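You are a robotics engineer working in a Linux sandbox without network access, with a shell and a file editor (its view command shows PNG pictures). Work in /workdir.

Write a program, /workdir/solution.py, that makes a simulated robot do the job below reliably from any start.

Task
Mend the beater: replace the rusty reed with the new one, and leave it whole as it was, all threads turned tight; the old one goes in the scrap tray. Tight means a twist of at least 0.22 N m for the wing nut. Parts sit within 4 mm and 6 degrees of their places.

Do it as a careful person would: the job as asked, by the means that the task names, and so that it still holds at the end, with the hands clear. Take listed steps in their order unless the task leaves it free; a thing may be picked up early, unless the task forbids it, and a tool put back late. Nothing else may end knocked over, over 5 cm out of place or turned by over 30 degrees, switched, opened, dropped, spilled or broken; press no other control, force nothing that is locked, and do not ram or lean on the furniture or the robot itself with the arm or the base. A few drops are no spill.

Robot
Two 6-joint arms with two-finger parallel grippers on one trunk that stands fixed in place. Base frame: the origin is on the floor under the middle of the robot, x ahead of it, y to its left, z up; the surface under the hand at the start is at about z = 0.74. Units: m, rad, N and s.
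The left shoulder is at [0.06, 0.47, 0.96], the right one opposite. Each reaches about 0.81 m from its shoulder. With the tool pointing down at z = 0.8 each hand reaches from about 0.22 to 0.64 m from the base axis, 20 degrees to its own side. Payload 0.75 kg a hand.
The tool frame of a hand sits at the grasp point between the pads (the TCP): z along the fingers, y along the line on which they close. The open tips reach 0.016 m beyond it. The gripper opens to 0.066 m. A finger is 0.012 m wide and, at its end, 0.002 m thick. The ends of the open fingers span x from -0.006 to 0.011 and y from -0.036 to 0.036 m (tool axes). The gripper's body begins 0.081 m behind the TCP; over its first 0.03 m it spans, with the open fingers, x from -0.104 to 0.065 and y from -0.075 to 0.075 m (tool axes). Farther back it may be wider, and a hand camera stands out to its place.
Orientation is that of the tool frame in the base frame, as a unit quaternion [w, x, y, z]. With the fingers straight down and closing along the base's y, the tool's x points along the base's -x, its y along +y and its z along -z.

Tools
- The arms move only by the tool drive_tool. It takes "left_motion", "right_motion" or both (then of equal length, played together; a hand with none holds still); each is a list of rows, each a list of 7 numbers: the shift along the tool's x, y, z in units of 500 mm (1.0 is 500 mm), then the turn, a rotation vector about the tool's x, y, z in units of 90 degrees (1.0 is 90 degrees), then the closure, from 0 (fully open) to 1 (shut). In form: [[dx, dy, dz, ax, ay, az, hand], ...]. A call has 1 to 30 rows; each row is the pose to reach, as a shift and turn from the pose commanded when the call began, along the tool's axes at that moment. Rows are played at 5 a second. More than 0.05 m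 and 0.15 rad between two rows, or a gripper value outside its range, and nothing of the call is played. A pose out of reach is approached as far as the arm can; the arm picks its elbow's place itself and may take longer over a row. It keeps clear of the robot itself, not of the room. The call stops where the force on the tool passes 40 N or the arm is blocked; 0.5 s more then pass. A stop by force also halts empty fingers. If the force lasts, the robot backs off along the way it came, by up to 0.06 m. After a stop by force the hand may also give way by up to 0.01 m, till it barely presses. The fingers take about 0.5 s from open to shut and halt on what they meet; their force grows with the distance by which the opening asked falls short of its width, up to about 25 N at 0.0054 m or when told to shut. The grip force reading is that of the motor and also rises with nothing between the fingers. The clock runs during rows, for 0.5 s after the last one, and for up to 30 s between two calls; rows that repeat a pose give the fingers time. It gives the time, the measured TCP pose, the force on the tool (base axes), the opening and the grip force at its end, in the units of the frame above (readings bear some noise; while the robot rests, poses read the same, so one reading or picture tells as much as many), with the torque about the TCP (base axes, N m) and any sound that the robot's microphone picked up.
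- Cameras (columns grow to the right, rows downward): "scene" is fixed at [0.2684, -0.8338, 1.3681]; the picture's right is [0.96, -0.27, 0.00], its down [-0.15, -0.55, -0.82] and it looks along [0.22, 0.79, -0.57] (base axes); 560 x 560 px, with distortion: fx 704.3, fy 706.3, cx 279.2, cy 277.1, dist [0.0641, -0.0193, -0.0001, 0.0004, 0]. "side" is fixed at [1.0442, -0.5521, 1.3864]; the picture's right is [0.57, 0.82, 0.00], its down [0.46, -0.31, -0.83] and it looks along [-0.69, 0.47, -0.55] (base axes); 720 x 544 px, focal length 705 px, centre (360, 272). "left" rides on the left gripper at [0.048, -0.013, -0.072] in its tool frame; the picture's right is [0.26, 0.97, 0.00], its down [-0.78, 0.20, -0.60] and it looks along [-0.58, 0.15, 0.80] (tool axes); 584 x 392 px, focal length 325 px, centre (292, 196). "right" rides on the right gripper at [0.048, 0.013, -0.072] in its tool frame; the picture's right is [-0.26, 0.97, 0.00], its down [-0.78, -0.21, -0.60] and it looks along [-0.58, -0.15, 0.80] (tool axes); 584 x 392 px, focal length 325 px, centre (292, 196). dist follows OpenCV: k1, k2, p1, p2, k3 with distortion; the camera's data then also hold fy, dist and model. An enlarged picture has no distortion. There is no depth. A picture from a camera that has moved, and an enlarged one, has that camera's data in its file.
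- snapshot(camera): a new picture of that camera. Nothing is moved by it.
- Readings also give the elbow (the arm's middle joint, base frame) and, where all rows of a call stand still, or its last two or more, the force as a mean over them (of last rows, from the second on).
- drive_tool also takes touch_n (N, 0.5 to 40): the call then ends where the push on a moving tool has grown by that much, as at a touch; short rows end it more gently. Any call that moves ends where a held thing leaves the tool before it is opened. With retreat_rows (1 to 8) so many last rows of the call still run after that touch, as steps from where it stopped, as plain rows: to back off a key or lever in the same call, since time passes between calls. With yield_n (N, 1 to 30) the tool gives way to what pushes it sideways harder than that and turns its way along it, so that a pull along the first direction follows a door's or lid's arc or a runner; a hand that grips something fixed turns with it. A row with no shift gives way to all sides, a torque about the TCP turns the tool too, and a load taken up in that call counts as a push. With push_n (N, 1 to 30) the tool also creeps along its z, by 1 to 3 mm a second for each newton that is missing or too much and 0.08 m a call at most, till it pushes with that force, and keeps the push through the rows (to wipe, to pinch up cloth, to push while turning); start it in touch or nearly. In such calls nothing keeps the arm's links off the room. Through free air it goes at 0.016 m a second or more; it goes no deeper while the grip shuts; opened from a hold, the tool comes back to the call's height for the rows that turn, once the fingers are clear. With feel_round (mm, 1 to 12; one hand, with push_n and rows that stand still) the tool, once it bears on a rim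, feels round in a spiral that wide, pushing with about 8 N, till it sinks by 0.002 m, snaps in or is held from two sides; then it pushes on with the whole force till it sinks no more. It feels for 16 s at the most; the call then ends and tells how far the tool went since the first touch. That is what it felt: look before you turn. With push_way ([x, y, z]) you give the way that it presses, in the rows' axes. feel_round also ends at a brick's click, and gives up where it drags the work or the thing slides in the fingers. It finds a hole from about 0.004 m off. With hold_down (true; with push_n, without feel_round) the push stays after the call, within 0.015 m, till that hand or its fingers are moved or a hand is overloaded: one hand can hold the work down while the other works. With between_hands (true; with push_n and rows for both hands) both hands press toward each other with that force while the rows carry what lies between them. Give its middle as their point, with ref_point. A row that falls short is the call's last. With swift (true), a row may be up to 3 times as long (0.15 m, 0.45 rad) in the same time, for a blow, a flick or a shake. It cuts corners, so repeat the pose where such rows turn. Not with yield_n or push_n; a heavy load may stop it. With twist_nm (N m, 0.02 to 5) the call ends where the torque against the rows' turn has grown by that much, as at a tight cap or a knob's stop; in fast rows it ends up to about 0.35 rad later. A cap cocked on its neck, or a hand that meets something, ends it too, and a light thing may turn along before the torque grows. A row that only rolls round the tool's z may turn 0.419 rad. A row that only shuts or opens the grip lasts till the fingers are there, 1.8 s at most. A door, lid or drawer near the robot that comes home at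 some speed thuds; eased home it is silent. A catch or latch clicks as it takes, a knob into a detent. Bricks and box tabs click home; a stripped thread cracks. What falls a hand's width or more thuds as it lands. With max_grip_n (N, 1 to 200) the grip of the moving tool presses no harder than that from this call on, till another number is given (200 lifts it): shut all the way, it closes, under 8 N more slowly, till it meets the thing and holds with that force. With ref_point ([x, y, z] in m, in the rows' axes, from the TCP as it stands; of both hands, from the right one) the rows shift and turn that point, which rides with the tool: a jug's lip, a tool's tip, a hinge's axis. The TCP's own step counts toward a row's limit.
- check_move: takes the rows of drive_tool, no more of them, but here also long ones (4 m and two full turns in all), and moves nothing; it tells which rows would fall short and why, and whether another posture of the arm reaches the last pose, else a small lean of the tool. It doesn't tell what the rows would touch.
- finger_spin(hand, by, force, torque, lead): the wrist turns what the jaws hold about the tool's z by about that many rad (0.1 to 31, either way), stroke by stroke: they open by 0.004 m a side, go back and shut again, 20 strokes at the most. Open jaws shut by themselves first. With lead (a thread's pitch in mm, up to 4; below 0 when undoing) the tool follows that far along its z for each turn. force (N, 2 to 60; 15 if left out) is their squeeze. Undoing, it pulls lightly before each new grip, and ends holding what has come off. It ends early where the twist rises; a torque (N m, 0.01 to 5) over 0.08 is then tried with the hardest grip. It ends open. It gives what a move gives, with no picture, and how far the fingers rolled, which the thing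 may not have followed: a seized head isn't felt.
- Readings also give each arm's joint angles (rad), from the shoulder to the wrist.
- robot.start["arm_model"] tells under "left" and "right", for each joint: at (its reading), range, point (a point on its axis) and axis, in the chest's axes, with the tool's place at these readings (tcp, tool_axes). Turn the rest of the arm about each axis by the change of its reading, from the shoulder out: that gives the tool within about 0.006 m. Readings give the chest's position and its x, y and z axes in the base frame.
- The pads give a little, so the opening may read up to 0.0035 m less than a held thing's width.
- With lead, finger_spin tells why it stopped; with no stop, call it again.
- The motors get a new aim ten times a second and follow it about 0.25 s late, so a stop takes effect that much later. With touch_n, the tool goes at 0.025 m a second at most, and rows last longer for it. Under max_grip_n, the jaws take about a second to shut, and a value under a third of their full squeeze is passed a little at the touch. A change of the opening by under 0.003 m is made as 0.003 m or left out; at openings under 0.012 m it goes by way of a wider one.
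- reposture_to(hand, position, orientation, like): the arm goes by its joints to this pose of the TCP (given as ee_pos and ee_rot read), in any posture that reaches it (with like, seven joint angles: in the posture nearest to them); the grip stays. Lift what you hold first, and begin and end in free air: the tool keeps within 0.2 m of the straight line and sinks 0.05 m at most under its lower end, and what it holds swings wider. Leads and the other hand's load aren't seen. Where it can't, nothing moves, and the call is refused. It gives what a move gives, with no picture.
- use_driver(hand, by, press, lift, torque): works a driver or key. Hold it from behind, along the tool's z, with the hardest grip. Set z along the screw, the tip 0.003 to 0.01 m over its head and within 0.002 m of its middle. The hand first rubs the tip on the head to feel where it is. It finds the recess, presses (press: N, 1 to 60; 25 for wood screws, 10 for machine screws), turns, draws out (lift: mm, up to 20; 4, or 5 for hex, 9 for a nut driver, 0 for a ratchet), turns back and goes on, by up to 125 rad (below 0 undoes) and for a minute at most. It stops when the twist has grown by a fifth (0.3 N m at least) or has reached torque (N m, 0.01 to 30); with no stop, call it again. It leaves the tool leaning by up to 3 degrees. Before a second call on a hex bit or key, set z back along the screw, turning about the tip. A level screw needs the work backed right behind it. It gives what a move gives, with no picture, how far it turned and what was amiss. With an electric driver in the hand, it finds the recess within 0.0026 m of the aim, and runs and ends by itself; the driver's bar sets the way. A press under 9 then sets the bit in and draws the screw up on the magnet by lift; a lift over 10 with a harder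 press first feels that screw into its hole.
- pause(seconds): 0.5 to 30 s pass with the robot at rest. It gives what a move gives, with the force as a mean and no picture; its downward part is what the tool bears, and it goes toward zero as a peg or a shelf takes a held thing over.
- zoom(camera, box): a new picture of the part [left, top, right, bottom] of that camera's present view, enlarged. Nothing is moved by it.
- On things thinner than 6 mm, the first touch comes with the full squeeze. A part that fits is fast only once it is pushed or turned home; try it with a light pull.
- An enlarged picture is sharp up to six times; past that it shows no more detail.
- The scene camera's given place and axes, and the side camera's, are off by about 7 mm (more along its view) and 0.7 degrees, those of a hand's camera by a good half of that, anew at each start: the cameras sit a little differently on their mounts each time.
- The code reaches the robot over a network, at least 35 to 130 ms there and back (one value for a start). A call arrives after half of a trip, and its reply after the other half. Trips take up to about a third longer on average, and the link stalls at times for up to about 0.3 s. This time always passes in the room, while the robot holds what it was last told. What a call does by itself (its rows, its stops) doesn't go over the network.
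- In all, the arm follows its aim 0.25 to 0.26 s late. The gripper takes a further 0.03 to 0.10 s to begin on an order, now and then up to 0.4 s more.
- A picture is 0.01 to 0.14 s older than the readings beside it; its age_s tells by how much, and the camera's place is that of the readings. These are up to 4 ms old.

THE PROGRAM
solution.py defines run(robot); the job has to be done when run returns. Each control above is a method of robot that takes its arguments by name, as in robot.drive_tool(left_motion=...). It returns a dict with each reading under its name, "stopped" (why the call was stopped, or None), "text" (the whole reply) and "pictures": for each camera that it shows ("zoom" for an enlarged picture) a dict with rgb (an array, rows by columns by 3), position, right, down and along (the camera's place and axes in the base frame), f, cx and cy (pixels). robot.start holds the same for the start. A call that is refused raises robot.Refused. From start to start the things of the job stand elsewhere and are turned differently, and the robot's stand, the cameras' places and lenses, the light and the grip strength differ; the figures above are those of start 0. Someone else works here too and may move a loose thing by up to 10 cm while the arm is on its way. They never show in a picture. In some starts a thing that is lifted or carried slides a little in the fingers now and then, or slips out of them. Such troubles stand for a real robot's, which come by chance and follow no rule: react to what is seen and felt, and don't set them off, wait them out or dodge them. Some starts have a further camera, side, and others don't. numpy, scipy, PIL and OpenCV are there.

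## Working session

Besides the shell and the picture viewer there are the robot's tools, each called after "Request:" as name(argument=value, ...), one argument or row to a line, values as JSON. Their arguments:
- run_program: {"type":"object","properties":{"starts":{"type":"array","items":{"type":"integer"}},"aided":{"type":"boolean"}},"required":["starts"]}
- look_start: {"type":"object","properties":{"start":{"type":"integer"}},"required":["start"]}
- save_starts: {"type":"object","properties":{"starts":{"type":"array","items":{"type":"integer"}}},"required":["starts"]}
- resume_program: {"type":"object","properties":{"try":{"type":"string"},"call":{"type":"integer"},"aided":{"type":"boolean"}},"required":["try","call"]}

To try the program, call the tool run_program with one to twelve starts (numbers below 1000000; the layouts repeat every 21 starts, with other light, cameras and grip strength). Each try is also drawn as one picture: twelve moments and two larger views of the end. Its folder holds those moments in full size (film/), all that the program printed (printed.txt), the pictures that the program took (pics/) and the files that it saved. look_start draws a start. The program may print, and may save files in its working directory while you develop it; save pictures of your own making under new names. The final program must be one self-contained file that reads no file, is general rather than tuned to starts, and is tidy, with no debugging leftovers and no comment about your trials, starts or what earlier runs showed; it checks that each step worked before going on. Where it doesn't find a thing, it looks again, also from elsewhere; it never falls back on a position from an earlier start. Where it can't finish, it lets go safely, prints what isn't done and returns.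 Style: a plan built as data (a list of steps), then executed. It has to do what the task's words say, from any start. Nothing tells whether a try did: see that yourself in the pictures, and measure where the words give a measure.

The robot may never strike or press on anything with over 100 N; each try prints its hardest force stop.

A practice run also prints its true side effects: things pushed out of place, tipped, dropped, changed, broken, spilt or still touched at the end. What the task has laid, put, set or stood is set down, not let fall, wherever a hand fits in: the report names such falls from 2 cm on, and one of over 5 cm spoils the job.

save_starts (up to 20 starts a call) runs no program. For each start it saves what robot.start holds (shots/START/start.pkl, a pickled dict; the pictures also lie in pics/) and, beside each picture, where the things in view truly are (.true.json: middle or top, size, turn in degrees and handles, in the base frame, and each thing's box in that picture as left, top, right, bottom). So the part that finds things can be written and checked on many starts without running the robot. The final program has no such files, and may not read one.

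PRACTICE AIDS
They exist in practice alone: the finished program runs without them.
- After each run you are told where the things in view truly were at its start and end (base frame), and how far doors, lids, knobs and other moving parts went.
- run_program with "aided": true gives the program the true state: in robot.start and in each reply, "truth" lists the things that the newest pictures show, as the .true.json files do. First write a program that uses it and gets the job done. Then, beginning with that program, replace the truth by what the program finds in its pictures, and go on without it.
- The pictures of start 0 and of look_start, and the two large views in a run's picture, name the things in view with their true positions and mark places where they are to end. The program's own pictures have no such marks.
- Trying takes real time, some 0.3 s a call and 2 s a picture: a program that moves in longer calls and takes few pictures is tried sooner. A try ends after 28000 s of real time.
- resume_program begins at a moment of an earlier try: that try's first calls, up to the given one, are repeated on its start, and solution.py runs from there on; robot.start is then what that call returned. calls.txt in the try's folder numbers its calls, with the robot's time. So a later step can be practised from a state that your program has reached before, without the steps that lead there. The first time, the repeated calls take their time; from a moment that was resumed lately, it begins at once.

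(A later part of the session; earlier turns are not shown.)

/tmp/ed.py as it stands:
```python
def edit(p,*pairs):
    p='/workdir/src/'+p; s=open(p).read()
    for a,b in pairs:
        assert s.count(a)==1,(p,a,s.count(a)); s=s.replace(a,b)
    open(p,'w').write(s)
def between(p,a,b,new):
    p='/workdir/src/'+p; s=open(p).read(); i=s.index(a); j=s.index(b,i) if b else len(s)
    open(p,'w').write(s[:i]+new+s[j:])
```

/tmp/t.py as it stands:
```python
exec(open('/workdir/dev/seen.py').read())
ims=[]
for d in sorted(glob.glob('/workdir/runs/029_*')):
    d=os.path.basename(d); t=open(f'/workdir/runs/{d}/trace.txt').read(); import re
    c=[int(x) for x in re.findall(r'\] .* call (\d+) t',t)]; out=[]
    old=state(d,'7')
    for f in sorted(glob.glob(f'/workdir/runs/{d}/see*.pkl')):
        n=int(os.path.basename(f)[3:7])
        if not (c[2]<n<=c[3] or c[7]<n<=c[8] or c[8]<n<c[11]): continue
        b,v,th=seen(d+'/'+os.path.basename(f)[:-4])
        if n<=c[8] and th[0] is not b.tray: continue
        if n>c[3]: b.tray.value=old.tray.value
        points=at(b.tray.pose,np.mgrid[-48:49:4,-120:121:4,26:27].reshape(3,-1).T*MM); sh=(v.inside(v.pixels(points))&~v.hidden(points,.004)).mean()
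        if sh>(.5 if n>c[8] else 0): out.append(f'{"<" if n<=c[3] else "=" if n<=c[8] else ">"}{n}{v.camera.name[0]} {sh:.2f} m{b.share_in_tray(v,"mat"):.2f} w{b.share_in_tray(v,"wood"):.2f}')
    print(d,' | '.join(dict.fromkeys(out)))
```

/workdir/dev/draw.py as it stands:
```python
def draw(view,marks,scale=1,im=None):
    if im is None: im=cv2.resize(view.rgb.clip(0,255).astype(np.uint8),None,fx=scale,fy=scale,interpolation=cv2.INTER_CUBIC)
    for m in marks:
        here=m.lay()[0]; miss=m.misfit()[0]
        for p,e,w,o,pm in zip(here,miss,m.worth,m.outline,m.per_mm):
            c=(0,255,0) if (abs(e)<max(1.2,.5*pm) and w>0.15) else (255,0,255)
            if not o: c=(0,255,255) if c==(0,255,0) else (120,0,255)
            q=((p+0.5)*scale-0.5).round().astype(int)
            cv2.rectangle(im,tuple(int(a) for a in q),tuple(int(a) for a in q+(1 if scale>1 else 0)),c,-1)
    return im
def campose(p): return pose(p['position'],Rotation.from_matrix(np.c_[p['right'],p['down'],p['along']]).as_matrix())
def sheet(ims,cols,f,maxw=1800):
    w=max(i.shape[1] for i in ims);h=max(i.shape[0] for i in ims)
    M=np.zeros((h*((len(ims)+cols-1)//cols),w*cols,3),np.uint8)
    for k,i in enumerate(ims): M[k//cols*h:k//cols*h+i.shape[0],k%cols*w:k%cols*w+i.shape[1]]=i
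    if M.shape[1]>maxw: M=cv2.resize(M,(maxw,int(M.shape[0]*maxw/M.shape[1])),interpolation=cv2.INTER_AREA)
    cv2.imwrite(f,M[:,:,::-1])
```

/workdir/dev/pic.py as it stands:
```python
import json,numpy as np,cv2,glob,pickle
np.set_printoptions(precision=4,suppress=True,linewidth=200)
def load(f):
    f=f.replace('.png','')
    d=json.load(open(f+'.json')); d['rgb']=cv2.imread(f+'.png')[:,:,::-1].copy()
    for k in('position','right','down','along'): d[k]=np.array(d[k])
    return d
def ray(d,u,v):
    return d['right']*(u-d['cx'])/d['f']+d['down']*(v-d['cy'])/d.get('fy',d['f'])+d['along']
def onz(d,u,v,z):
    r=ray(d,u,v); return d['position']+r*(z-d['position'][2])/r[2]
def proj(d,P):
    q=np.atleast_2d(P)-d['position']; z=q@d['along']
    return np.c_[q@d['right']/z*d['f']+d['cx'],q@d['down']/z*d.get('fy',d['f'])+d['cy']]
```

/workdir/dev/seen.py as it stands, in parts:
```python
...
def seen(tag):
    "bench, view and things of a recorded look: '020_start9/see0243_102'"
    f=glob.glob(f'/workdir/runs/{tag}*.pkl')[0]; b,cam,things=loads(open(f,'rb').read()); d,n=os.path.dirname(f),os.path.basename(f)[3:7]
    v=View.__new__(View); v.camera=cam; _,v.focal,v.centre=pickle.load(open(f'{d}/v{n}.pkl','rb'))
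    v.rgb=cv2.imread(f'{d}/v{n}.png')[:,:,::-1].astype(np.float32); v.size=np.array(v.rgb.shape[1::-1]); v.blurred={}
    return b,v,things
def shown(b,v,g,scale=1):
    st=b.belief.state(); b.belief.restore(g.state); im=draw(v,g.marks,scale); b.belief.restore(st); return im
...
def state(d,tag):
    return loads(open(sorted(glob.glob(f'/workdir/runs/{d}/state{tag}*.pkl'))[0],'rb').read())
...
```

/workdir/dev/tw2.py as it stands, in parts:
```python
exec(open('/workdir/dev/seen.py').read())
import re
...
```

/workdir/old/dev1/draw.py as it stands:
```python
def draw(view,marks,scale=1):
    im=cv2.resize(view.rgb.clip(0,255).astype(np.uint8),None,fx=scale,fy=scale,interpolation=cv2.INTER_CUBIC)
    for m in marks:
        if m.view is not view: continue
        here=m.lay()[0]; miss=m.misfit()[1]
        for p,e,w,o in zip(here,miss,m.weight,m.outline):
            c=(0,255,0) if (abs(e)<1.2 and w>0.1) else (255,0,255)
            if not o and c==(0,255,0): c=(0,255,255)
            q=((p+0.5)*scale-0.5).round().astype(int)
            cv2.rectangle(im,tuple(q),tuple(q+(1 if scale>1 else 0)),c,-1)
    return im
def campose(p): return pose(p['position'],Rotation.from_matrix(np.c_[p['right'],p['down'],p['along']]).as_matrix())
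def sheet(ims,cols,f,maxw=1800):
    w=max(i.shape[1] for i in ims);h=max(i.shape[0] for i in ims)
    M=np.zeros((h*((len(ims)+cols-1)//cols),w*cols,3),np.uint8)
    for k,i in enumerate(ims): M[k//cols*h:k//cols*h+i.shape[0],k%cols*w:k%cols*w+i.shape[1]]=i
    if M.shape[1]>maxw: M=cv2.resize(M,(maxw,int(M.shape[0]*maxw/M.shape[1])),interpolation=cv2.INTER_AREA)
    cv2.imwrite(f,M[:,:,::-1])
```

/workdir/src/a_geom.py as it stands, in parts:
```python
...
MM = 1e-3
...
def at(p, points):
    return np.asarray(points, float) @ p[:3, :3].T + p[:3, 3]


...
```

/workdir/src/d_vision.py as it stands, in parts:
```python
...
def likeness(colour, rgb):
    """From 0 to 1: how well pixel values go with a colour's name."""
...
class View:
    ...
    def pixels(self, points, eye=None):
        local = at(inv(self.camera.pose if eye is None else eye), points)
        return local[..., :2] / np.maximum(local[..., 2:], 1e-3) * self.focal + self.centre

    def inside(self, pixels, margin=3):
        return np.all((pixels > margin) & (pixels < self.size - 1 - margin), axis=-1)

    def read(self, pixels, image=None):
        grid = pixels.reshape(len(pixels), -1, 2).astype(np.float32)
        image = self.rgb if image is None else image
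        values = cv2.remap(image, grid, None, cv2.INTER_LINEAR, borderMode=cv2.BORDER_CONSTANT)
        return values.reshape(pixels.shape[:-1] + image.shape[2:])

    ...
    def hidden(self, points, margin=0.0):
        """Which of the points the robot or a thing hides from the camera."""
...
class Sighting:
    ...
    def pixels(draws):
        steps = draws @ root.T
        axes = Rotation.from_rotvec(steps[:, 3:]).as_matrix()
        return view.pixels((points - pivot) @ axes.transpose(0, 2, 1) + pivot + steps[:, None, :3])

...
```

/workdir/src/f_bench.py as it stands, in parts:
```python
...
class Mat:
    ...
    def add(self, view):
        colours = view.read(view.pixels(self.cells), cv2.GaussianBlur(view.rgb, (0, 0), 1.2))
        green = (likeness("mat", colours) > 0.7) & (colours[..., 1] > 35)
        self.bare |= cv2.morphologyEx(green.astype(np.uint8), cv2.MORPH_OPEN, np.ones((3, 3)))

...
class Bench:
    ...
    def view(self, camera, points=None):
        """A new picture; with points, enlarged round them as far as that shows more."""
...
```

```bash
cd /workdir; cat src/d_vision.py
```

```text
# ---------------------------------------------------------------- seeing

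def likeness(colour, rgb):
    """From 0 to 1: how well pixel values go with a colour's name."""
    r, g, b = np.moveaxis(np.log(np.asarray(rgb, np.float32) + 6), -1, 0)
    green = np.minimum(g - r, g - b + 0.04)
    measure = {"wood": lambda: np.minimum((r - g) / 0.12, (r - 3.6) / 0.3),
               "blue": lambda: (b - r - 0.2) / 0.3,
               "mat": lambda: green / 0.1,
               "metal": lambda: 1.3 - green / 0.1,
               "grey": lambda: np.minimum(1.3 - green / 0.1, 2 - np.abs(r - b) / 0.2),
               "dark": lambda: (4.5 - np.maximum(np.maximum(r, g), b)) / 0.3}[colour]()
    return np.clip(measure, 0, 1)


def blocked(eye, points, solids, swell=0.0):
    """Which of the sight lines from the eye to the points pass through one of the solids."""
    hit = np.zeros(len(points), bool)
    for shape, where in solids:
        own_eye, ways = (eye - where[:3, 3]) @ where[:3, :3], (points - eye) @ where[:3, :3]
        for part in shape:
            start = part.planes[:, :3] @ own_eye + part.planes[:, 3] - swell
            rate = ways @ part.planes[:, :3].T
            rate[np.abs(rate) < 1e-9] = 1e-9
            share = -start / rate
            enter = np.where(rate < 0, share, 0).max(axis=1).clip(0)
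            leave = np.where(rate > 0, share, 1).min(axis=1).clip(None, 1)
            hit |= enter < leave
    return hit


class View:
    """A picture, free of distortion, and the camera that took it."""

    def __init__(self, picture, camera):
        self.camera = camera
        self.focal = np.array([picture["f"], picture.get("fy", picture["f"])], float)
        self.centre = np.array([picture["cx"], picture["cy"]], float)
        rgb = np.ascontiguousarray(picture["rgb"])
        if np.any(picture.get("dist", 0)):
            lens = np.array([[self.focal[0], 0, self.centre[0]], [0, self.focal[1], self.centre[1]], [0, 0, 1]])
            rgb = cv2.undistort(rgb, lens, np.asarray(picture["dist"], float))
        self.centre -= 0.5
        self.rgb = rgb.astype(np.float32)
        self.size = np.array(rgb.shape[1::-1])
        self.blurred = {}

    def pixels(self, points, eye=None):
        local = at(inv(self.camera.pose if eye is None else eye), points)
        return local[..., :2] / np.maximum(local[..., 2:], 1e-3) * self.focal + self.centre

    def inside(self, pixels, margin=3):
        return np.all((pixels > margin) & (pixels < self.size - 1 - margin), axis=-1)

    def read(self, pixels, image=None):
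        grid = pixels.reshape(len(pixels), -1, 2).astype(np.float32)
        image = self.rgb if image is None else image
        values = cv2.remap(image, grid, None, cv2.INTER_LINEAR, borderMode=cv2.BORDER_CONSTANT)
        return values.reshape(pixels.shape[:-1] + image.shape[2:])

    def tint(self, colour, blur):
        """The blurred likeness of the picture to a colour and to the mat."""
        if (colour, blur) not in self.blurred:
            both = np.dstack([likeness(colour, self.rgb), likeness("mat", self.rgb)])
            self.blurred[colour, blur] = cv2.GaussianBlur(both, (0, 0), blur * 0.6)
        return self.blurred[colour, blur]

    def hidden(self, points, margin=0.0):
        """Which of the points the robot or a thing hides from the camera."""
        eye = self.camera.pose[:3, 3]
        things = [thing for thing in self.camera.belief.things if thing is not self.camera.parent]
        rough = [solid for thing in things if thing.name in ROBOT_PARTS for solid in thing.solids()]
        fine = [solid for thing in things if thing.name not in ROBOT_PARTS for solid in thing.solids()]
        return blocked(eye, points, rough, margin) | blocked(eye, points, fine, -0.1 * MM)


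ROBOT_PARTS, FEWEST_MARKS = ("left", "right", "finger"), 15


class Marks:
    """Points on those edges of a thing that a view should show."""

    def __init__(self, view, thing, spacing=5, anywhere=False):
        self.view, self.thing = view, thing
        where = thing.pose
        eye = at(inv(where), view.camera.pose[:3, 3])
        a, b, n1, n2 = np.moveaxis(np.concatenate([part.edges for part in thing.shape]), 1, 0)
        part = np.concatenate([[i] * len(p.edges) for i, p in enumerate(thing.shape)]).astype(int)
        front1, front2 = (np.sum(unit(eye - a) * n, axis=1) for n in (n1, n2))
        outline = (front1 > 0) != (front2 > 0)
        crease = (np.minimum(front1, front2) > 0.12) & (np.sum(n1 * n2, axis=1) < 0.5)
        along, out = unit(b - a), unit(n1 + n2)
        side = unit(np.cross(along, eye - a))
        side *= np.sign(np.sum(side * out, axis=1))[:, None]
        inset = np.array([p.rounding for p in thing.shape])[part, None] * (
            np.where(outline[:, None], side, out) - n1 - n2)
        length = np.linalg.norm(unit(a - eye) - unit(b - eye), axis=1) * view.focal[0] * (outline | crease)
        counts = np.diff(np.cumsum(np.minimum(length / spacing, 100)).astype(int), prepend=0)
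        edge = np.repeat(np.arange(len(a)), counts)
        share = (np.arange(len(edge)) - (np.cumsum(counts) - counts)[edge] + 0.5) / counts[edge]
        points = (a + inset)[edge] + (b - a)[edge] * share[:, None]
        probes = at(where, points + out[edge] * MM)
        if anywhere:
            keep = ~blocked(view.camera.pose[:3, 3], probes, [(thing.shape, where)], -0.1 * MM)
        else:
            keep = view.inside(view.pixels(probes), 5)
            keep[keep] = ~view.hidden(probes[keep], 0 if thing.name == "finger" else 0.7 * MM)
            if thing.shape is TRAY:                   # what is close to the lens has an outline much like the tray's
                close = [other for other in thing.belief.things if other.parent is view.camera.parent]
                keep &= ~blocked(view.camera.pose[:3, 3], probes, sum((other.solids() for other in close), []), 3 * MM)
        self.edge, self.points, self.count = edge[keep], points[keep], int(keep.sum())
        self.along, self.side, self.outline = along[self.edge], side[self.edge], outline[self.edge]
        self.colours = np.array([p.colour for p in thing.shape])[part[self.edge]]
        self.lengthwise = np.abs(self.along[:, 1]) > 0.9
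        eye, beside = view.camera.pose[:3, 3], at(where, self.points + 2.5 * MM * self.side)
        behind = [solid for other in view.camera.belief.things for solid in other.solids()
                  if other.shape[0].colour == thing.shape[0].colour]
        self.stark = self.outline & ~blocked(eye, eye + 3 * (beside - eye), behind)

    def lay(self):
        """Their pixels, with unit steps along the edge and outward across it."""
        steps = np.stack([0 * self.along, self.along, self.side]) * 1e-4
        here, ahead, out = self.view.pixels(at(self.thing.pose, self.points + steps))
        tangent = unit(ahead - here)
        normal = tangent[:, ::-1] * (1, -1)
        return here, tangent, normal * np.sign(np.sum(normal * (out - here), axis=1))[:, None]

    def match(self, reach):
        """Look for each point's edge in the picture, up to so many pixels across it."""
        here, tangent, self.normal = self.lay()
        steps = np.arange(-reach - 4, reach + 4.1, 0.5)
        grid = (here[:, None, None] + self.normal[:, None, None] * steps[:, None, None]
                + tangent[:, None, None] * np.array([-2, -0.7, 0.7, 2])[:, None])
        profile = self.view.read(np.clip(grid, 0, self.view.size - 1)).mean(axis=2)
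        smooth = cv2.GaussianBlur(profile, (5, 1), 1.0)
        slope = np.linalg.norm(smooth[:, 9:-7] - smooth[:, 7:-9], axis=2)
        inner, outer = profile[:, 3:-13], profile[:, 13:-3]
        strength = np.linalg.norm(np.log(inner + 12) - np.log(outer + 12), axis=2)
        worth = np.minimum(slope / 8, 1) * (0.3 + np.tanh(strength / 0.4)) * (1 + slope / 200)
        for colour in set(self.colours):
            mine = self.colours == colour
            anyway = 0.7 if colour == "metal" else 0.05       # metal mirrors what is round it
            worth[mine] *= anyway + (1 - anyway) * likeness(colour, inner[mine])
            rim = mine & self.outline
            if colour in ("wood", "blue"):
                worth[rim] *= 1 - 0.5 * likeness(colour, outer[rim])
            if colour == "grey":
                worth[rim] *= 0.15 + 0.85 * likeness("mat", outer[rim])
        peak = (slope[:, 1:-1] >= slope[:, :-2]) & (slope[:, 1:-1] > slope[:, 2:])
        worth = worth[:, 1:-1] * peak
        best = np.argmax(worth * np.exp(-0.5 * (steps[9:-9] / (0.8 * reach)) ** 2), axis=1)
        row = np.arange(self.count)
        low, top, high = (slope[row, best + k] for k in range(3))
        offset = steps[9:-9][best] + 0.25 * np.clip((low - high) / np.minimum(low - 2 * top + high, -1e-6), -1, 1)
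        self.target = here + self.normal * offset[:, None]
        self.worth = np.clip(worth[row, best] - 0.1, 0, 1)
        self.bare = likeness("mat", profile[:, len(steps) // 2 - 7]) * (self.colours != "metal")

    def misfit(self):
        """Pixels by which the points miss their edges, how that changes with the thing's pose, and their weights."""
        camera, where = self.view.camera.pose, self.thing.pose
        points = at(where, self.points)
        local = at(inv(camera), points)
        miss = np.sum((self.view.pixels(points) - self.target) * self.normal, axis=1)
        across = self.normal * self.view.focal / local[:, 2:]
        rate = np.c_[across, -np.sum(across * local[:, :2], axis=1) / local[:, 2]] @ camera[:3, :3].T
        self.per_mm = self.view.focal[0] / local[:, 2] * MM
        shared = np.bincount(self.edge)[self.edge] * (0.2 ** 2 + (0.15 * self.per_mm) ** 2) / 2
        weight = self.worth * np.where(self.outline, 1, 0.5) / (0.5 ** 2 + shared)
        return miss, np.c_[rate, np.cross(points - where[:3, 3], rate)], weight

    def votes(self):
        """For each point of the outline, how it speaks for the fit or against it: most where the mat shows instead."""
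        miss = self.misfit()[0]
        hit = (np.abs(miss) < np.maximum(1.2, 0.5 * self.per_mm)) & (self.worth > 0.15)
        doubtful = np.where(self.colours == "metal", 0.8, 0.55)
        in_shade = (self.colours == "grey") & (self.points[:, 2] < 0.003)
        against = (doubtful + self.bare) * np.where(in_shade, 0.25, 1)
        return (np.where(hit, 1, -against) * np.where(self.stark, 1, 0.5))[self.outline]


def say_of(marks):
    """Weights for the points of outlines: the few on a long thing's ends count for more than those on its sides."""
    lengthwise = np.concatenate([m.lengthwise[m.outline] for m in marks] + [[]]) > 0
    say = np.where(lengthwise, 1, np.clip(0.7 * lengthwise.sum() / max((~lengthwise).sum(), 1), 1, 4))
    return say * len(say) / max(say.sum(), 1)


class Sighting:
    """The belief as it would be if these things show in the view near where a step of the errors takes them."""

    def __init__(self, view, things, step, reach):
        belief = view.camera.belief
        before = belief.state()
        self.marks, self.surprise, cov = [], 0.0, before[1]
        for reach in [r for r in (12, 8, 5) if r < reach + 2] + [4, 3, 2.5]:
            belief.restore(before, step)
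            self.marks = [marks for marks in (Marks(view, thing) for thing in things) if marks.count]
            for marks in self.marks:
                marks.match(reach)
            for _ in range(3 if self.marks else 0):
                info, pull = np.zeros_like(cov), np.zeros(len(cov))
                for marks in self.marks:
                    miss, rate, weight = marks.misfit()
                    weight *= np.where(marks.stark | (reach < 5), 1, 0.05) / (1 + (miss / (0.3 * reach)) ** 2) ** 2
                    rates = marks.thing.rates_from(view.camera)
                    info += rates.T @ (rate.T * weight @ rate) @ rates
                    pull -= rates.T @ (rate.T @ (miss * weight))
                keep = np.linalg.inv(np.eye(len(cov)) + info @ before[1])
                force = keep @ (info @ step + pull)
                step, cov = before[1] @ force, before[1] @ keep
                self.surprise = float(step @ force)
                belief.restore(before, step)
        votes = np.concatenate([marks.votes() for marks in self.marks] + [[]]) * say_of(self.marks)
        self.count, self.share = len(votes), votes.clip(0).sum() / max(np.abs(votes).sum(), 1)
        self.score = votes.sum() - 0.5 * self.surprise
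        self.step, self.state = step, (belief.state()[0], (cov + cov.T) / 2)
        belief.restore(before)

    def is_good(self, need):
        return self.count >= FEWEST_MARKS and self.share >= need and self.surprise < 45


def in_view(view, things):
    """Whether enough of these things should show in the view."""
    return sum(Marks(view, thing).outline.sum() for thing in things) >= FEWEST_MARKS


def guesses(view, things, keep=6):
    """Steps of the errors to begin a fit from: none, and where that is too unsure, the best by the colours."""
    cov, pivot = view.camera.belief.cov, things[0].pose[:3, 3]
    found = [(np.zeros(len(cov)), 3.0)]
    marks = [m for m in (Marks(view, thing, 4, anywhere=True) for thing in things) if m.outline.any()]
    if not marks:
        return found
    rates = things[0].rates_from(view.camera)
    spread = rates @ cov @ rates.T + 1e-12 * np.eye(6)
    root, chance = np.linalg.cholesky(spread), np.random.default_rng(0)
    slide = unit(np.linalg.solve(root, np.r_[things[0].pose[:3, 1], 0, 0, 0]))
    points = np.concatenate([at(m.thing.pose, m.points[m.outline]) for m in marks])
    normals = np.concatenate([m.lay()[2][m.outline] for m in marks])
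    colours = np.concatenate([m.colours[m.outline] for m in marks])
    odds = say_of(marks) * (0.15 + view.inside(view.pixels(points), -20))
    some = chance.choice(len(points), 100, p=odds / odds.sum())
    points, normals, colours = points[some], normals[some], colours[some]

    def pixels(draws):
        steps = draws @ root.T
        axes = Rotation.from_rotvec(steps[:, 3:]).as_matrix()
        return view.pixels((points - pivot) @ axes.transpose(0, 2, 1) + pivot + steps[:, None, :3])

    def rated(draws, blur):
        here, score = pixels(draws), -0.15 * np.sum(draws ** 2, axis=1)
        for colour in set(colours):
            mine, image = colours == colour, view.tint(colour, blur)
            inner, outer = (view.read(here[:, mine] + s * blur * normals[mine], image) for s in (-1, 1))
            score += np.sum(inner[..., 0] * (1.05 - outer[..., 0] + 0.6 * outer[..., 1]) - 0.5 * inner[..., 1], axis=1)
        return here, score

    draws = chance.normal(size=(40, 6))
    unsure = np.median(np.linalg.norm(pixels(draws) - pixels(0 * draws[:1]), axis=2))
    found = [(np.zeros(len(cov)), float(np.clip(2.5 * unsure, 3, 8)))]
    if unsure < 2.5:
        return found
    size = np.ptp(view.pixels(points), axis=0).max()
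    blur = int(np.clip(min(unsure / 3, size / 6), 2, 12))
    draws = 1.25 * chance.normal(size=(int(np.clip(150 * (unsure / blur) ** 2, 600, 6000)), 6))
    here, score = rated(draws, blur)
    for _ in range(keep):
        best = np.argmax(score)
        score[np.abs(here - here[best]).mean(axis=(1, 2)) < 1.5 * blur] = -np.inf
        draw = draws[best]
        for fine in np.maximum(blur // np.array([1, 1, 2, 2, 3, 12]), 2):
            for near in (chance.normal(size=(200, 6)) * min(1.2 * fine / unsure, 0.6), np.outer(np.linspace(-4, 4, 81), slide)):
                near = draw + np.r_[near, np.zeros((1, 6))]
                draw = near[np.argmax(rated(near, fine)[1])]
        found.append((cov @ rates.T @ np.linalg.solve(spread, root @ draw), 12))
    return found


def sight(view, things):
    """The best sighting of things that belong together; a poor one is tried again, shifted along their length."""
    best = max((Sighting(view, things, step, reach) for step, reach in guesses(view, things)), key=lambda s: s.score)
    cov, rates = view.camera.belief.cov, things[0].pose[:3, 1] @ things[0].rates_from(view.camera)[:3]
    spread = np.sqrt(rates @ cov @ rates)
    if 0.5 < best.share < 0.9 and spread > 0.8 * MM:
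        shifts = np.array([-3, -2, -1, 1, 2, 3]) * min(spread, 2.5 * MM)
        others = [Sighting(view, things, best.step + cov @ rates * shift / spread ** 2, 4) for shift in shifts]
        best = max([best] + others, key=lambda s: s.score)
    return best
```

```bash
cd /workdir; cat src/f_bench.py; cat dev/seen.py
```

```text
# ---------------------------------------------------------------- the bench and how it is watched

TABLE_HEIGHT = 0.74
CAP_SEAT, REED_SEAT, BLOCK_SEAT = pose(Z * 0.111), pose(Z * 0.030), pose(Z * 0.010)
STUD_SPAN, STUD_TOP, THREAD_TOP, NUT_SEAT = 0.129, 0.147, 0.141, 0.135
MOVED, NUDGED = doubts(22, yaw=7), doubts(5, yaw=2)
CELL, MAP_CORNER, MAP_SIZE = 0.005, np.array([0.1, -0.6]), (140, 240)


def corners(things):
    return np.concatenate([at(thing.pose, part.corners) for thing in things for part in thing.shape])


class Mat:
    """A map of where the bare mat has been seen."""

    cells = np.dstack([np.moveaxis(np.indices(MAP_SIZE), 0, 2) * CELL + MAP_CORNER, np.full(MAP_SIZE, TABLE_HEIGHT)])

    def __init__(self):
        self.bare = np.zeros(MAP_SIZE, np.uint8)

    def add(self, view):
        colours = view.read(view.pixels(self.cells), cv2.GaussianBlur(view.rgb, (0, 0), 1.2))
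        green = (likeness("mat", colours) > 0.7) & (colours[..., 1] > 35)
        self.bare |= cv2.morphologyEx(green.astype(np.uint8), cv2.MORPH_OPEN, np.ones((3, 3)))

    def add_under(self, thing):
        own = at(inv(thing.pose), self.cells)[..., :2]
        self.bare |= np.all(np.abs(own) < thing.shape[0].corners[:, :2].max(axis=0) + 0.012, axis=2)

    def margins(self, shape, places):
        """How far inside the mat a shape stays at each of these poses."""
        bare = cv2.morphologyEx(self.bare, cv2.MORPH_CLOSE, np.ones((3, 3)))
        depth = cv2.distanceTransform(np.pad(bare, 1), cv2.DIST_L2, 5)[1:-1, 1:-1] * CELL
        dots, places = np.concatenate([part.dots for part in shape]), np.array(places)
        points = dots @ places[:, :2, :3].transpose(0, 2, 1) + places[:, None, :2, 3]
        cells = np.clip(((points - MAP_CORNER) / CELL).round().astype(int), 0, np.array(MAP_SIZE) - 1)
        return depth[cells[..., 0], cells[..., 1]].min(axis=1)


class Bench:
    """The arms, the cameras and the things of the job."""

    def __init__(self, robot):
        self.belief = belief = Belief()
        self.link, self.mat = Link(robot, belief), Mat()
        self.arms = self.left, self.right = self.link.arms
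        picture = robot.start["pictures"]["scene"]
        axes = Rotation.from_matrix(np.c_[picture["right"], picture["down"], picture["along"]]).as_matrix()
        self.scene = Thing(belief, "scene camera", value=pose(picture["position"], axes), doubt=doubts(5, 5, 0.5, 0.5))
        self.scene.loosen(doubts(up=9), own_axes=True)
        self.lenses = {camera: View(robot.start["pictures"][camera.name.split()[0]], camera)
                       for camera in (self.scene, self.left.camera, self.right.camera)}
        self.table = Thing(belief, "table", value=pose(Z * TABLE_HEIGHT), doubt=doubts(up=1.5))
        self.frame = Thing(belief, "beater", FRAME, self.table)
        self.cap = Thing(belief, "cap", CAP, self.frame, CAP_SEAT, doubts(0.1))
        self.nuts = {name: Thing(belief, name + " nut", NUT, self.frame, pose((0, s * STUD_SPAN, NUT_SEAT)), doubts(yaw=3))
                     for name, s in (("left", 1), ("right", -1))}
        self.old_reed = Thing(belief, "rusty reed", reed_shape("dark"), self.frame, REED_SEAT, doubts(0.3))
        self.block = Thing(belief, "reed block", BLOCK, self.table)
        self.new_reed = Thing(belief, "new reed", reed_shape("blue"), self.block, BLOCK_SEAT, doubts(0.7, 0.3, 0.3, 0.3))
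        self.tray = Thing(belief, "scrap tray", TRAY, self.table)
        for thing in (self.frame, self.block, self.tray):
            self.mark_found(thing, False)

    def mark_found(self, thing, found):
        for other in self.belief.things:
            if other.rides_on(thing):
                other.found = bool(found)

    def base_of(self, thing):
        """What stands on the table, or is held, and bears a thing."""
        return thing if thing.parent is self.table or thing.parent in self.arms else self.base_of(thing.parent)

    def group(self, thing):
        """What is looked for to tell where a thing is."""
        if thing is self.frame:
            return [thing] + [self.cap] * (self.cap.parent is thing and self.cap.found)
        if thing is self.block:
            return [self.new_reed] * (self.new_reed.parent is thing) + [thing]
        return [thing]

    def view(self, camera, points=None):
        """A new picture; with points, enlarged round them as far as that shows more."""
        name, lens = camera.name.split()[0], self.lenses[camera]
        if points is not None:
            pixels = np.clip(lens.pixels(points), 0, lens.size)
            scale = lens.focal[0] / np.linalg.norm(points - camera.pose[:3, 3], axis=1).mean()
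            times = min((lens.size / (np.ptp(pixels, axis=0) + 0.03 * scale)).min(), 3000 / scale, 6)
            if times > 1.25:
                half = lens.size / times / 2
                middle = np.clip((pixels.min(axis=0) + pixels.max(axis=0)) / 2, half, lens.size - half)
                window = [int(v) for v in np.r_[middle - half, middle + half].round()]
                return View(self.link.call("zoom", camera=name, box=window)["pictures"]["zoom"], camera)
        return View(self.link.call("snapshot", camera=name)["pictures"][name], camera)

    def see(self, view, things, need=0.72):
        """Take in what the view tells of things that belong together; gives whether they showed."""
        sighting = in_view(view, things) and sight(view, things)
        good = bool(sighting) and sighting.is_good(need)
        if good:
            self.belief.restore(sighting.state)
        return good

    def see_again(self, view, thing, doubt, pivot=None, need=0.72):
        """The same for a thing that may have been moved by about so much; it takes clear signs to believe that."""
        before, things, fits = self.belief.state(), self.group(thing), []
        if not in_view(view, things):
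            return False
        for share in (0, 0.2, 1, 0.25):
            self.belief.restore(before)
            if share == 0.25:                         # once more, from where the widest fit took it
                thing.value = fits[-1][0].state[0][self.belief.things.index(thing)]
            thing.loosen(share * doubt, pivot)
            fits.append((sight(view, things), self.belief.state(), need if share <= 0.2 else max(need, 0.8)))
            if fits[0][0].share > 0.96 and fits[0][0].surprise < 8:
                break
        fits = [(fit, state) for fit, state, least in fits if fit.is_good(least)]
        best = max((fit.score for fit, _ in fits), default=0)
        self.belief.restore(next((state for fit, state in fits if fit.score + 0.1 * fit.count + 3 > best), before))
        return bool(fits) and self.see(view, things, need)

    def lies(self, part, parent, value):
        """The ways in which a part may have come to lie about a pose on its parent, each with its doubt."""
        if part.shape is NUT:
            return [(value @ turned(Z * yaw * DEG), doubts(1.5, 2, 2, 20)) for yaw in (0, 60, 120)]
        if part is not self.cap:
            return [(value, doubts(2, 2, 2, 2))]
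        if parent is self.frame:                      # home, or caught on the studs
            return [(CAP_SEAT, doubts(1, 1, 0.5, 0.5))] + [
                (raised(CAP_SEAT, 0.022) @ turned(X * tilt * DEG), doubts(3, 10, 4, 2)) for tilt in (-6, 0, 6)]
        place = flat(*at(value, 0.012 * Z)[:2], 0, yaw_of(value))
        return [(place @ tumbled(roll), doubts(8, 0.5, 0.3, 3)) for roll in (0, 90)] + [
            (raised(place, 0.006) @ tumbled(roll), doubts(8, 7, 6, 3)) for roll in range(0, 180, 30)]

    def tell_faces(self, view):
        """Tell the cap's grooved underside from its plain top; gives whether the view shows either well enough."""
        cap = self.cap
        facing = unit(at(inv(cap.pose), view.camera.pose[:3, 3]) - 0.012 * Z)[2]
        along, across = np.mgrid[-100:101:5, -14:15] * MM
        points = at(cap.pose, np.dstack([across, along, np.full(along.shape, 0.012 + 0.0125 * np.sign(facing))]))
        shown = view.inside(view.pixels(points)) & ~view.hidden(points.reshape(-1, 3), 0.002).reshape(along.shape)
        rows = points[shown.all(axis=1)]
        if abs(facing) < 0.4 or len(rows) < 12:
            return False
        shade = np.median(np.log(view.read(view.pixels(rows)).sum(axis=2) + 10), axis=0)
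        grooved = min(shade[:4].max(), shade[-4:].max()) - shade[7:-7].min() > 0.15
        if grooved == (facing > 0):
            cap.value = cap.value @ tumbled(180)
        return True

    def share_in_tray(self, view, colour):
        """How much of what a view shows within the tray's rim has a colour."""
        points = at(self.tray.pose, np.mgrid[-48:49:4, -120:121:4, 26:27].reshape(3, -1).T * MM)
        pixels = view.pixels(points)
        shown = view.inside(pixels) & ~view.hidden(points, 0.004)
        return np.sum(likeness(colour, view.read(pixels[None])[0]) * shown) / max(shown.sum(), 100)

    def hubs(self, view, near, reach):
        """Poses where a view shows something like a nut's top, a ring round a dark hole; the likeliest first."""
        offsets = np.moveaxis(np.mgrid[-reach:reach:MM, -reach:reach:MM], 0, 2)
        points = np.dstack([offsets + near[:2, 3], np.full(offsets.shape[:2], self.table.pose[2, 3] + 0.011)])
        picture = np.log(view.read(view.pixels(points))[..., ::2].sum(axis=2) + 30)
        radius = np.hypot(*np.mgrid[-10:11, -10:11])
        hole, ring, round_it = (cv2.filter2D(picture, -1, zone / zone.sum())
                                for zone in (radius < 2.3, (radius > 4) & (radius < 6.5), (radius > 8) & (radius < 10)))
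        score, found = np.minimum(ring - hole, 2 * (ring - round_it) + 0.3), []
        for nut in self.nuts.values():
            score[np.linalg.norm(points - nut.pose[:3, 3], axis=2) < 0.02 * nut.found] = 0
        while len(found) < 5 and score.max() > 0.1:
            found.append(points.reshape(-1, 3)[np.argmax(score)])
            score[np.linalg.norm(points - found[-1], axis=2) < 0.01] = 0
        return [flat(*point, yaw * DEG) for point in found for yaw in range(0, 180, 30)]

    def search(self, view, thing, near, reach):
        """Look for a thing that stands on the table, outward from a pose."""
        before, small = self.belief.state(), thing.shape is NUT
        if small:
            places, doubt = self.hubs(view, near, reach), doubts(1.5, yaw=12)
        else:
            steps = itertools.product(np.arange(-4, 5) * 0.12, np.arange(-4, 5) * 0.12, np.array([0, 40, -40, 90]) * DEG)
            steps = sorted((s for s in steps if np.hypot(*s[:2]) <= reach), key=lambda s: np.hypot(*s[:2]) + 0.12 * abs(s[2]))
            places, doubt = [pose((x, y, 0)) @ near @ turned(Z * yaw) for x, y, yaw in steps], doubts(44, yaw=14)
        self.mark_found(thing, True)

        def tried(value, spread):
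            self.belief.restore(before)
            thing.place(value, spread, self.table)
            if not view.inside(view.pixels(thing.pose[:3, 3]), -40):
                return None
            sighting = sight(view, self.group(thing))
            self.belief.restore(sighting.state)
            sighting.value = thing.value
            outline = sum(Marks(view, part, anywhere=True).outline.sum() for part in self.group(thing))
            whole = sighting.count > 0.4 * outline and thing.pose[0, 3] > 0.19
            return sighting if whole and sighting.count > (20 if small else 40) and sighting.share > 0.45 else None

        best = None
        for place in places:
            if 0.19 < place[0, 3] < 0.7 and (small or not (best and best.share > 0.87)):
                first = tried(flat(*place[:2, 3], 0, yaw_of(place)), doubt)
                if first:
                    lies = self.lies(thing, self.table, first.value) if thing is self.cap else [(first.value, 0.3 * doubt)]
                    best = max(filter(None, [best, first] + [tried(*lie) for lie in lies]), key=lambda s: s.score)
        found = best is not None and best.share > 0.72
        self.belief.restore(best.state if found else before)
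        self.mark_found(thing, found)
        return found
exec(open('/workdir/dev/env.py').read())
import os
def seen(tag):
    "bench, view and things of a recorded look: '020_start9/see0243_102'"
    f=glob.glob(f'/workdir/runs/{tag}*.pkl')[0]; b,cam,things=loads(open(f,'rb').read()); d,n=os.path.dirname(f),os.path.basename(f)[3:7]
    v=View.__new__(View); v.camera=cam; _,v.focal,v.centre=pickle.load(open(f'{d}/v{n}.pkl','rb'))
    v.rgb=cv2.imread(f'{d}/v{n}.png')[:,:,::-1].astype(np.float32); v.size=np.array(v.rgb.shape[1::-1]); v.blurred={}
    return b,v,things
def shown(b,v,g,scale=1):
    st=b.belief.state(); b.belief.restore(g.state); im=draw(v,g.marks,scale); b.belief.restore(st); return im
def moved(b,v,g,t):
    st=b.belief.state(); rel=inv(v.camera.pose)@t.pose; b.belief.restore(g.state); d=err(v.camera.pose@rel,t.pose); b.belief.restore(st); return d
def raw2(d,n,state):
    d='/workdir/runs/'+d; b=loads(open(glob.glob(f'{d}/{state}*.pkl')[0],'rb').read()); name,focal,centre=pickle.load(open(f'{d}/v{n:04d}.pkl','rb'))
    L={i:r for i,t,k,r in pickle.load(open(d+'/log.pkl','rb'))}; r=L[max(i for i in L if i<=n and 'left_ee_pos' in L[i])]
    for a in b.arms: a.read(r)
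    b.truth={t['name']:t for t in L[n].get('truth',r.get('truth',[]))}
    cam=[t for t in b.belief.things if t.name==name][0]
    return b,View(dict(f=focal[0],fy=focal[1],cx=centre[0]+.5,cy=centre[1]+.5,rgb=cv2.imread(f'{d}/v{n:04d}.png')[:,:,::-1]),cam)
def state(d,tag):
    return loads(open(sorted(glob.glob(f'/workdir/runs/{d}/state{tag}*.pkl'))[0],'rb').read())
def plan_view(b,extra=(),k=1200):
    "top view: x up, y left"
    im=np.zeros((int(.6*k),int(1.1*k),3),np.uint8); px=lambda p:np.c_[(.55-p[:,1])*k,(.7-p[:,0])*k].astype(np.int32)
    for p in px(b.mat.cells[b.mat.bare>0]): cv2.circle(im,tuple(map(int,p)),4,(30,80,30),-1)
    S=[(s,(255,255,255)) for t in b.belief.things if t.name not in ROBOT_PARTS for s in t.solids()]+[(s,(90,90,255)) for s in b.keep_out+[(FURNITURE[1:],b.table.pose)]]+[(s,(255,200,0)) for s in extra]
    for (shape,where),c in S:
        for part in shape: cv2.polylines(im,[cv2.convexHull(px(at(where,part.corners)))],True,c,1)
    return im
```

```bash
cd /workdir; export OMP_NUM_THREADS=1 OPENBLAS_NUM_THREADS=1; cat dev/env.py; cat > /tmp/t2.py <<'E'
exec(open('/workdir/dev/seen.py').read())
ims=[]
import re
for d in sorted(glob.glob('/workdir/runs/029_*')):
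    d=os.path.basename(d); t=open(f'/workdir/runs/{d}/trace.txt').read()
    c=[int(x) for x in re.findall(r'\] .* call (\d+) t',t)]; out=[]
    old=state(d,'7'); done=set()
    for f in sorted(glob.glob(f'/workdir/runs/{d}/see*.pkl')):
        n=int(os.path.basename(f)[3:7])
        if not (c[2]<n<=c[3] or c[7]<n<=c[8]) or n in done: continue
        b,v,th=seen(d+'/'+os.path.basename(f)[:-4])
        if th[0] is not b.tray: continue
        done.add(n)
        b.tray.value=old.tray.value
        points=at(b.tray.pose,np.mgrid[-48:49:4,-120:121:4,26:27].reshape(3,-1).T*MM); px=v.pixels(points); sh=(v.inside(px)&~v.hidden(points,.004))
        if sh.sum()<30: continue
        col=np.log(v.read(px[sh][None],cv2.GaussianBlur(v.rgb,(0,0),1.2))[0]+6); r,g,bl=col.T; gr=np.minimum(g-r,g-bl+.04)
        cells=b.mat.cells[b.mat.bare>0]; p2=v.pixels(cells); ok=v.inside(p2); ok[ok]=~v.hidden(cells[ok],.004)
        col=np.log(v.read(p2[ok][None],cv2.GaussianBlur(v.rgb,(0,0),1.2))[0]+6); r,g,bl=col.T; gm=np.minimum(g-r,g-bl+.04)
        out.append(f'{n}{v.camera.name[0]} {sh.mean():.2f} tray {np.percentile(gr,[50,90,99]).round(2)} mat {np.percentile(gm,[10,50]).round(2)}')
        if n>c[7]:
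            im=v.rgb.astype(np.uint8)[:,:,::-1].copy()
            for p in px[sh][::3]: cv2.circle(im,tuple(map(int,p)),0,(0,0,255),-1)
            cv2.putText(im,f'{d} {n}',(5,20),0,.6,(255,255,255),2); ims.append(cv2.resize(im,(438,294)))
    print(d,'\n   '.join(['']+out))
while len(ims)%4: ims.append(0*ims[0])
cv2.imwrite('/tmp/o.png',np.vstack([np.hstack(ims[i:i+4]) for i in range(0,len(ims),4)]))
E
python /tmp/t2.py
```

```text
import glob,sys
sys.path.insert(0,'/workdir/dev')
from pic import load
import pickle,json,time
for f in sorted(glob.glob('/workdir/src/*.py')): exec(compile(open(f).read(),f,'exec'))
exec(open('/workdir/dev/draw.py').read())
np.set_printoptions(precision=2,suppress=True,linewidth=200)
def harness():
    exec(open('/workdir/dev/harness.py').read().split('_see, _view, _k')[0],globals())
harness()
029_start116 
   34l 1.00 tray [0.01 0.01 0.02] mat [0.12 0.13]
   36l 0.99 tray [0.01 0.01 0.02] mat [0.12 0.14]
   214l 0.18 tray [0.01 0.01 0.02] mat [0.12 0.14]
029_start133 
   37l 0.97 tray [0.01 0.02 0.04] mat [0.13 0.16]
   39l 1.00 tray [0.01 0.01 0.05] mat [0.14 0.15]
   205r 0.92 tray [0.01 0.02 0.08] mat [0.08 0.14]
029_start135 
   36l 1.00 tray [-0.    0.01  0.04] mat [0.17 0.2 ]
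   38l 0.99 tray [-0.    0.01  0.04] mat [0.18 0.2 ]
   222r 0.94 tray [0.02 0.03 0.04] mat [0.15 0.19]
029_start210 
   32l 0.97 tray [0.01 0.02 0.03] mat [0.11 0.14]
   34l 1.00 tray [0.01 0.02 0.03] mat [0.13 0.14]
   193l 0.21 tray [0.01 0.02 0.02] mat [0.14 0.14]
029_start211 
   34l 1.00 tray [0.04 0.05 0.05] mat [0.15 0.17]
   36l 0.98 tray [0.04 0.05 0.05] mat [0.16 0.17]
   227r 0.95 tray [0.01 0.03 0.04] mat [0.11 0.14]
029_start212 
   38l 1.00 tray [-0.01  0.    0.04] mat [0.19 0.21]
   209l 0.27 tray [-0.    0.03  0.05] mat [-0.28  0.21]
029_start214 
   39l 0.98 tray [-0.01  0.    0.01] mat [0.12 0.13]
   41l 1.00 tray [-0.  0.  0.] mat [0.11 0.12]
   222r 1.00 tray [0.01 0.02 0.04] mat [0.12 0.14]
029_start216 
   35l 1.00 tray [0.01 0.02 0.06] mat [0.13 0.15]
   37l 1.00 tray [0.01 0.02 0.05] mat [0.13 0.14]
   185l 0.21 tray [0.01 0.02 0.02] mat [0.14 0.15]
029_start220 
   35l 0.98 tray [0.01 0.02 0.04] mat [0.15 0.17]
   37l 1.00 tray [0.01 0.02 0.04] mat [0.16 0.17]
   201l 0.18 tray [0.02 0.03 0.04] mat [0.17 0.18]
029_start222 
   40l 0.90 tray [0.03 0.04 0.04] mat [0.06 0.16]
   42l 1.00 tray [0.03 0.03 0.05] mat [0.15 0.16]
   223l 0.17 tray [0.02 0.03 0.03] mat [0.15 0.16]
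029_start225 
   42l 0.96 tray [0.03 0.04 0.04] mat [0.13 0.16]
   44l 0.98 tray [0.03 0.03 0.06] mat [0.15 0.16]
   219l 0.21 tray [0.02 0.03 0.04] mat [0.13 0.16]
029_start228 
   37l 1.00 tray [0.04 0.04 0.05] mat [0.16 0.17]
   207r 0.93 tray [0.05 0.05 0.06] mat [-0.    0.18]
   214r 1.00 tray [0.05 0.05 0.06] mat [0.02 0.18]
   221r 1.00 tray [0.05 0.05 0.06] mat [-0.05  0.18]
   228r 1.00 tray [0.05 0.05 0.06] mat [-0.05  0.18]
```

```bash
cd /workdir; export OMP_NUM_THREADS=1 OPENBLAS_NUM_THREADS=1; python - <<'E'
exec(open('/tmp/ed.py').read())
edit('f_bench.py',("""        return np.sum(likeness(colour, view.read(pixels[None])[0]) * shown) / max(shown.sum(), 100)""",
"""        colours = view.read(pixels[None], cv2.GaussianBlur(view.rgb, (0, 0), 1.2))[0]
        return np.sum((likeness(colour, colours) > 0.85) & shown) / max(shown.sum(), 100)"""))
E
python /tmp/t.py
```

```text
029_start116 <34l 1.00 m0.00 w0.01 | <36l 1.00 m0.00 w0.02 | =214l 0.18 m0.00 w0.00 | >295r 0.66 m0.00 w0.20
029_start133 <37l 0.98 m0.00 w0.01 | <39l 1.00 m0.00 w0.01 | =205r 0.92 m0.01 w0.00 | >322l 0.53 m0.00 w0.75
029_start135 <36l 1.00 m0.00 w0.01 | <38l 0.99 m0.00 w0.01 | =222r 0.94 m0.00 w0.02 | >358r 0.79 m0.00 w0.70 | >366r 0.78 m0.00 w0.71 | >366r 0.79 m0.00 w0.72 | >375r 0.71 m0.00 w0.70 | >375r 0.72 m0.00 w0.71 | >382r 0.72 m0.00 w0.72
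029_start210 <32l 0.97 m0.00 w0.02 | <34l 1.00 m0.00 w0.02 | =193l 0.21 m0.00 w0.00 | >211l 0.82 m0.00 w0.75 | >211l 0.82 m0.00 w0.74 | >215l 0.91 m0.00 w0.69 | >218l 0.90 m0.00 w0.69 | >224l 0.87 m0.00 w0.70 | >227l 0.63 m0.00 w0.82 | >233l 0.63 m0.00 w0.81 | >233l 0.63 m0.00 w0.82 | >236l 0.63 m0.00 w0.82 | >239l 0.64 m0.00 w0.82 | >239l 0.63 m0.00 w0.82 | >242l 0.64 m0.00 w0.82 | >248l 0.62 m0.00 w0.82 | >251l 0.63 m0.00 w0.81 | >254l 0.63 m0.00 w0.82 | >257l 0.64 m0.00 w0.82 | >263l 0.63 m0.00 w0.82 | >266l 0.63 m0.00 w0.81 | >269l 0.64 m0.00 w0.82 | >272l 0.63 m0.00 w0.82 | >272l 0.62 m0.00 w0.82 | >275l 0.64 m0.00 w0.82 | >278l 0.63 m0.00 w0.82 | >284l 0.63 m0.00 w0.82 | >288l 0.64 m0.00 w0.82 | >291l 0.63 m0.00 w0.82 | >296l 0.63 m0.00 w0.82 | >300r 0.65 m0.00 w0.36 | >302r 0.72 m0.00 w0.20 | >327l 0.55 m0.00 w0.43
029_start211 <34l 0.99 m0.00 w0.01 | <36l 0.98 m0.00 w0.01 | =227r 0.95 m0.00 w0.02 | >299r 0.61 m0.00 w0.41 | >301r 0.61 m0.00 w0.22
029_start212 <38l 1.00 m0.00 w0.01 | =209l 0.27 m0.00 w0.00 | >262r 0.64 m0.00 w0.64 | >264r 0.76 m0.00 w0.44 | >325r 0.71 m0.00 w0.74 | >325r 0.71 m0.00 w0.73 | >327r 0.67 m0.00 w0.72 | >327r 0.68 m0.00 w0.70 | >329r 0.55 m0.00 w0.76 | >329r 0.55 m0.00 w0.75
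029_start214 <39l 0.98 m0.00 w0.02 | <41l 1.00 m0.00 w0.02 | =222r 1.00 m0.00 w0.03
029_start216 <35l 1.00 m0.00 w0.02 | <37l 1.00 m0.00 w0.02 | =185l 0.21 m0.00 w0.00 | >295l 0.57 m0.00 w0.50
029_start220 <35l 0.98 m0.00 w0.02 | <37l 1.00 m0.00 w0.01 | =201l 0.18 m0.00 w0.00 | >284r 0.58 m0.00 w0.75 | >380r 0.65 m0.00 w0.75 | >380r 0.65 m0.00 w0.74
029_start222 <40l 0.92 m0.00 w0.01 | <42l 1.00 m0.00 w0.02 | =223l 0.17 m0.00 w0.00 | >310r 0.61 m0.09 w0.32 | >310r 0.61 m0.00 w0.43
029_start225 <42l 0.95 m0.00 w0.02 | <44l 0.98 m0.00 w0.02 | =219l 0.21 m0.00 w0.00 | >278r 0.66 m0.10 w0.32 | >278r 0.66 m0.00 w0.40
029_start228 <37l 1.00 m0.00 w0.02 | =207r 0.93 m0.00 w0.02 | =214r 1.00 m0.00 w0.01 | =221r 1.00 m0.00 w0.01 | =228r 1.00 m0.00 w0.01 | >274r 0.63 m0.02 w0.17 | >274r 0.63 m0.01 w0.10
```

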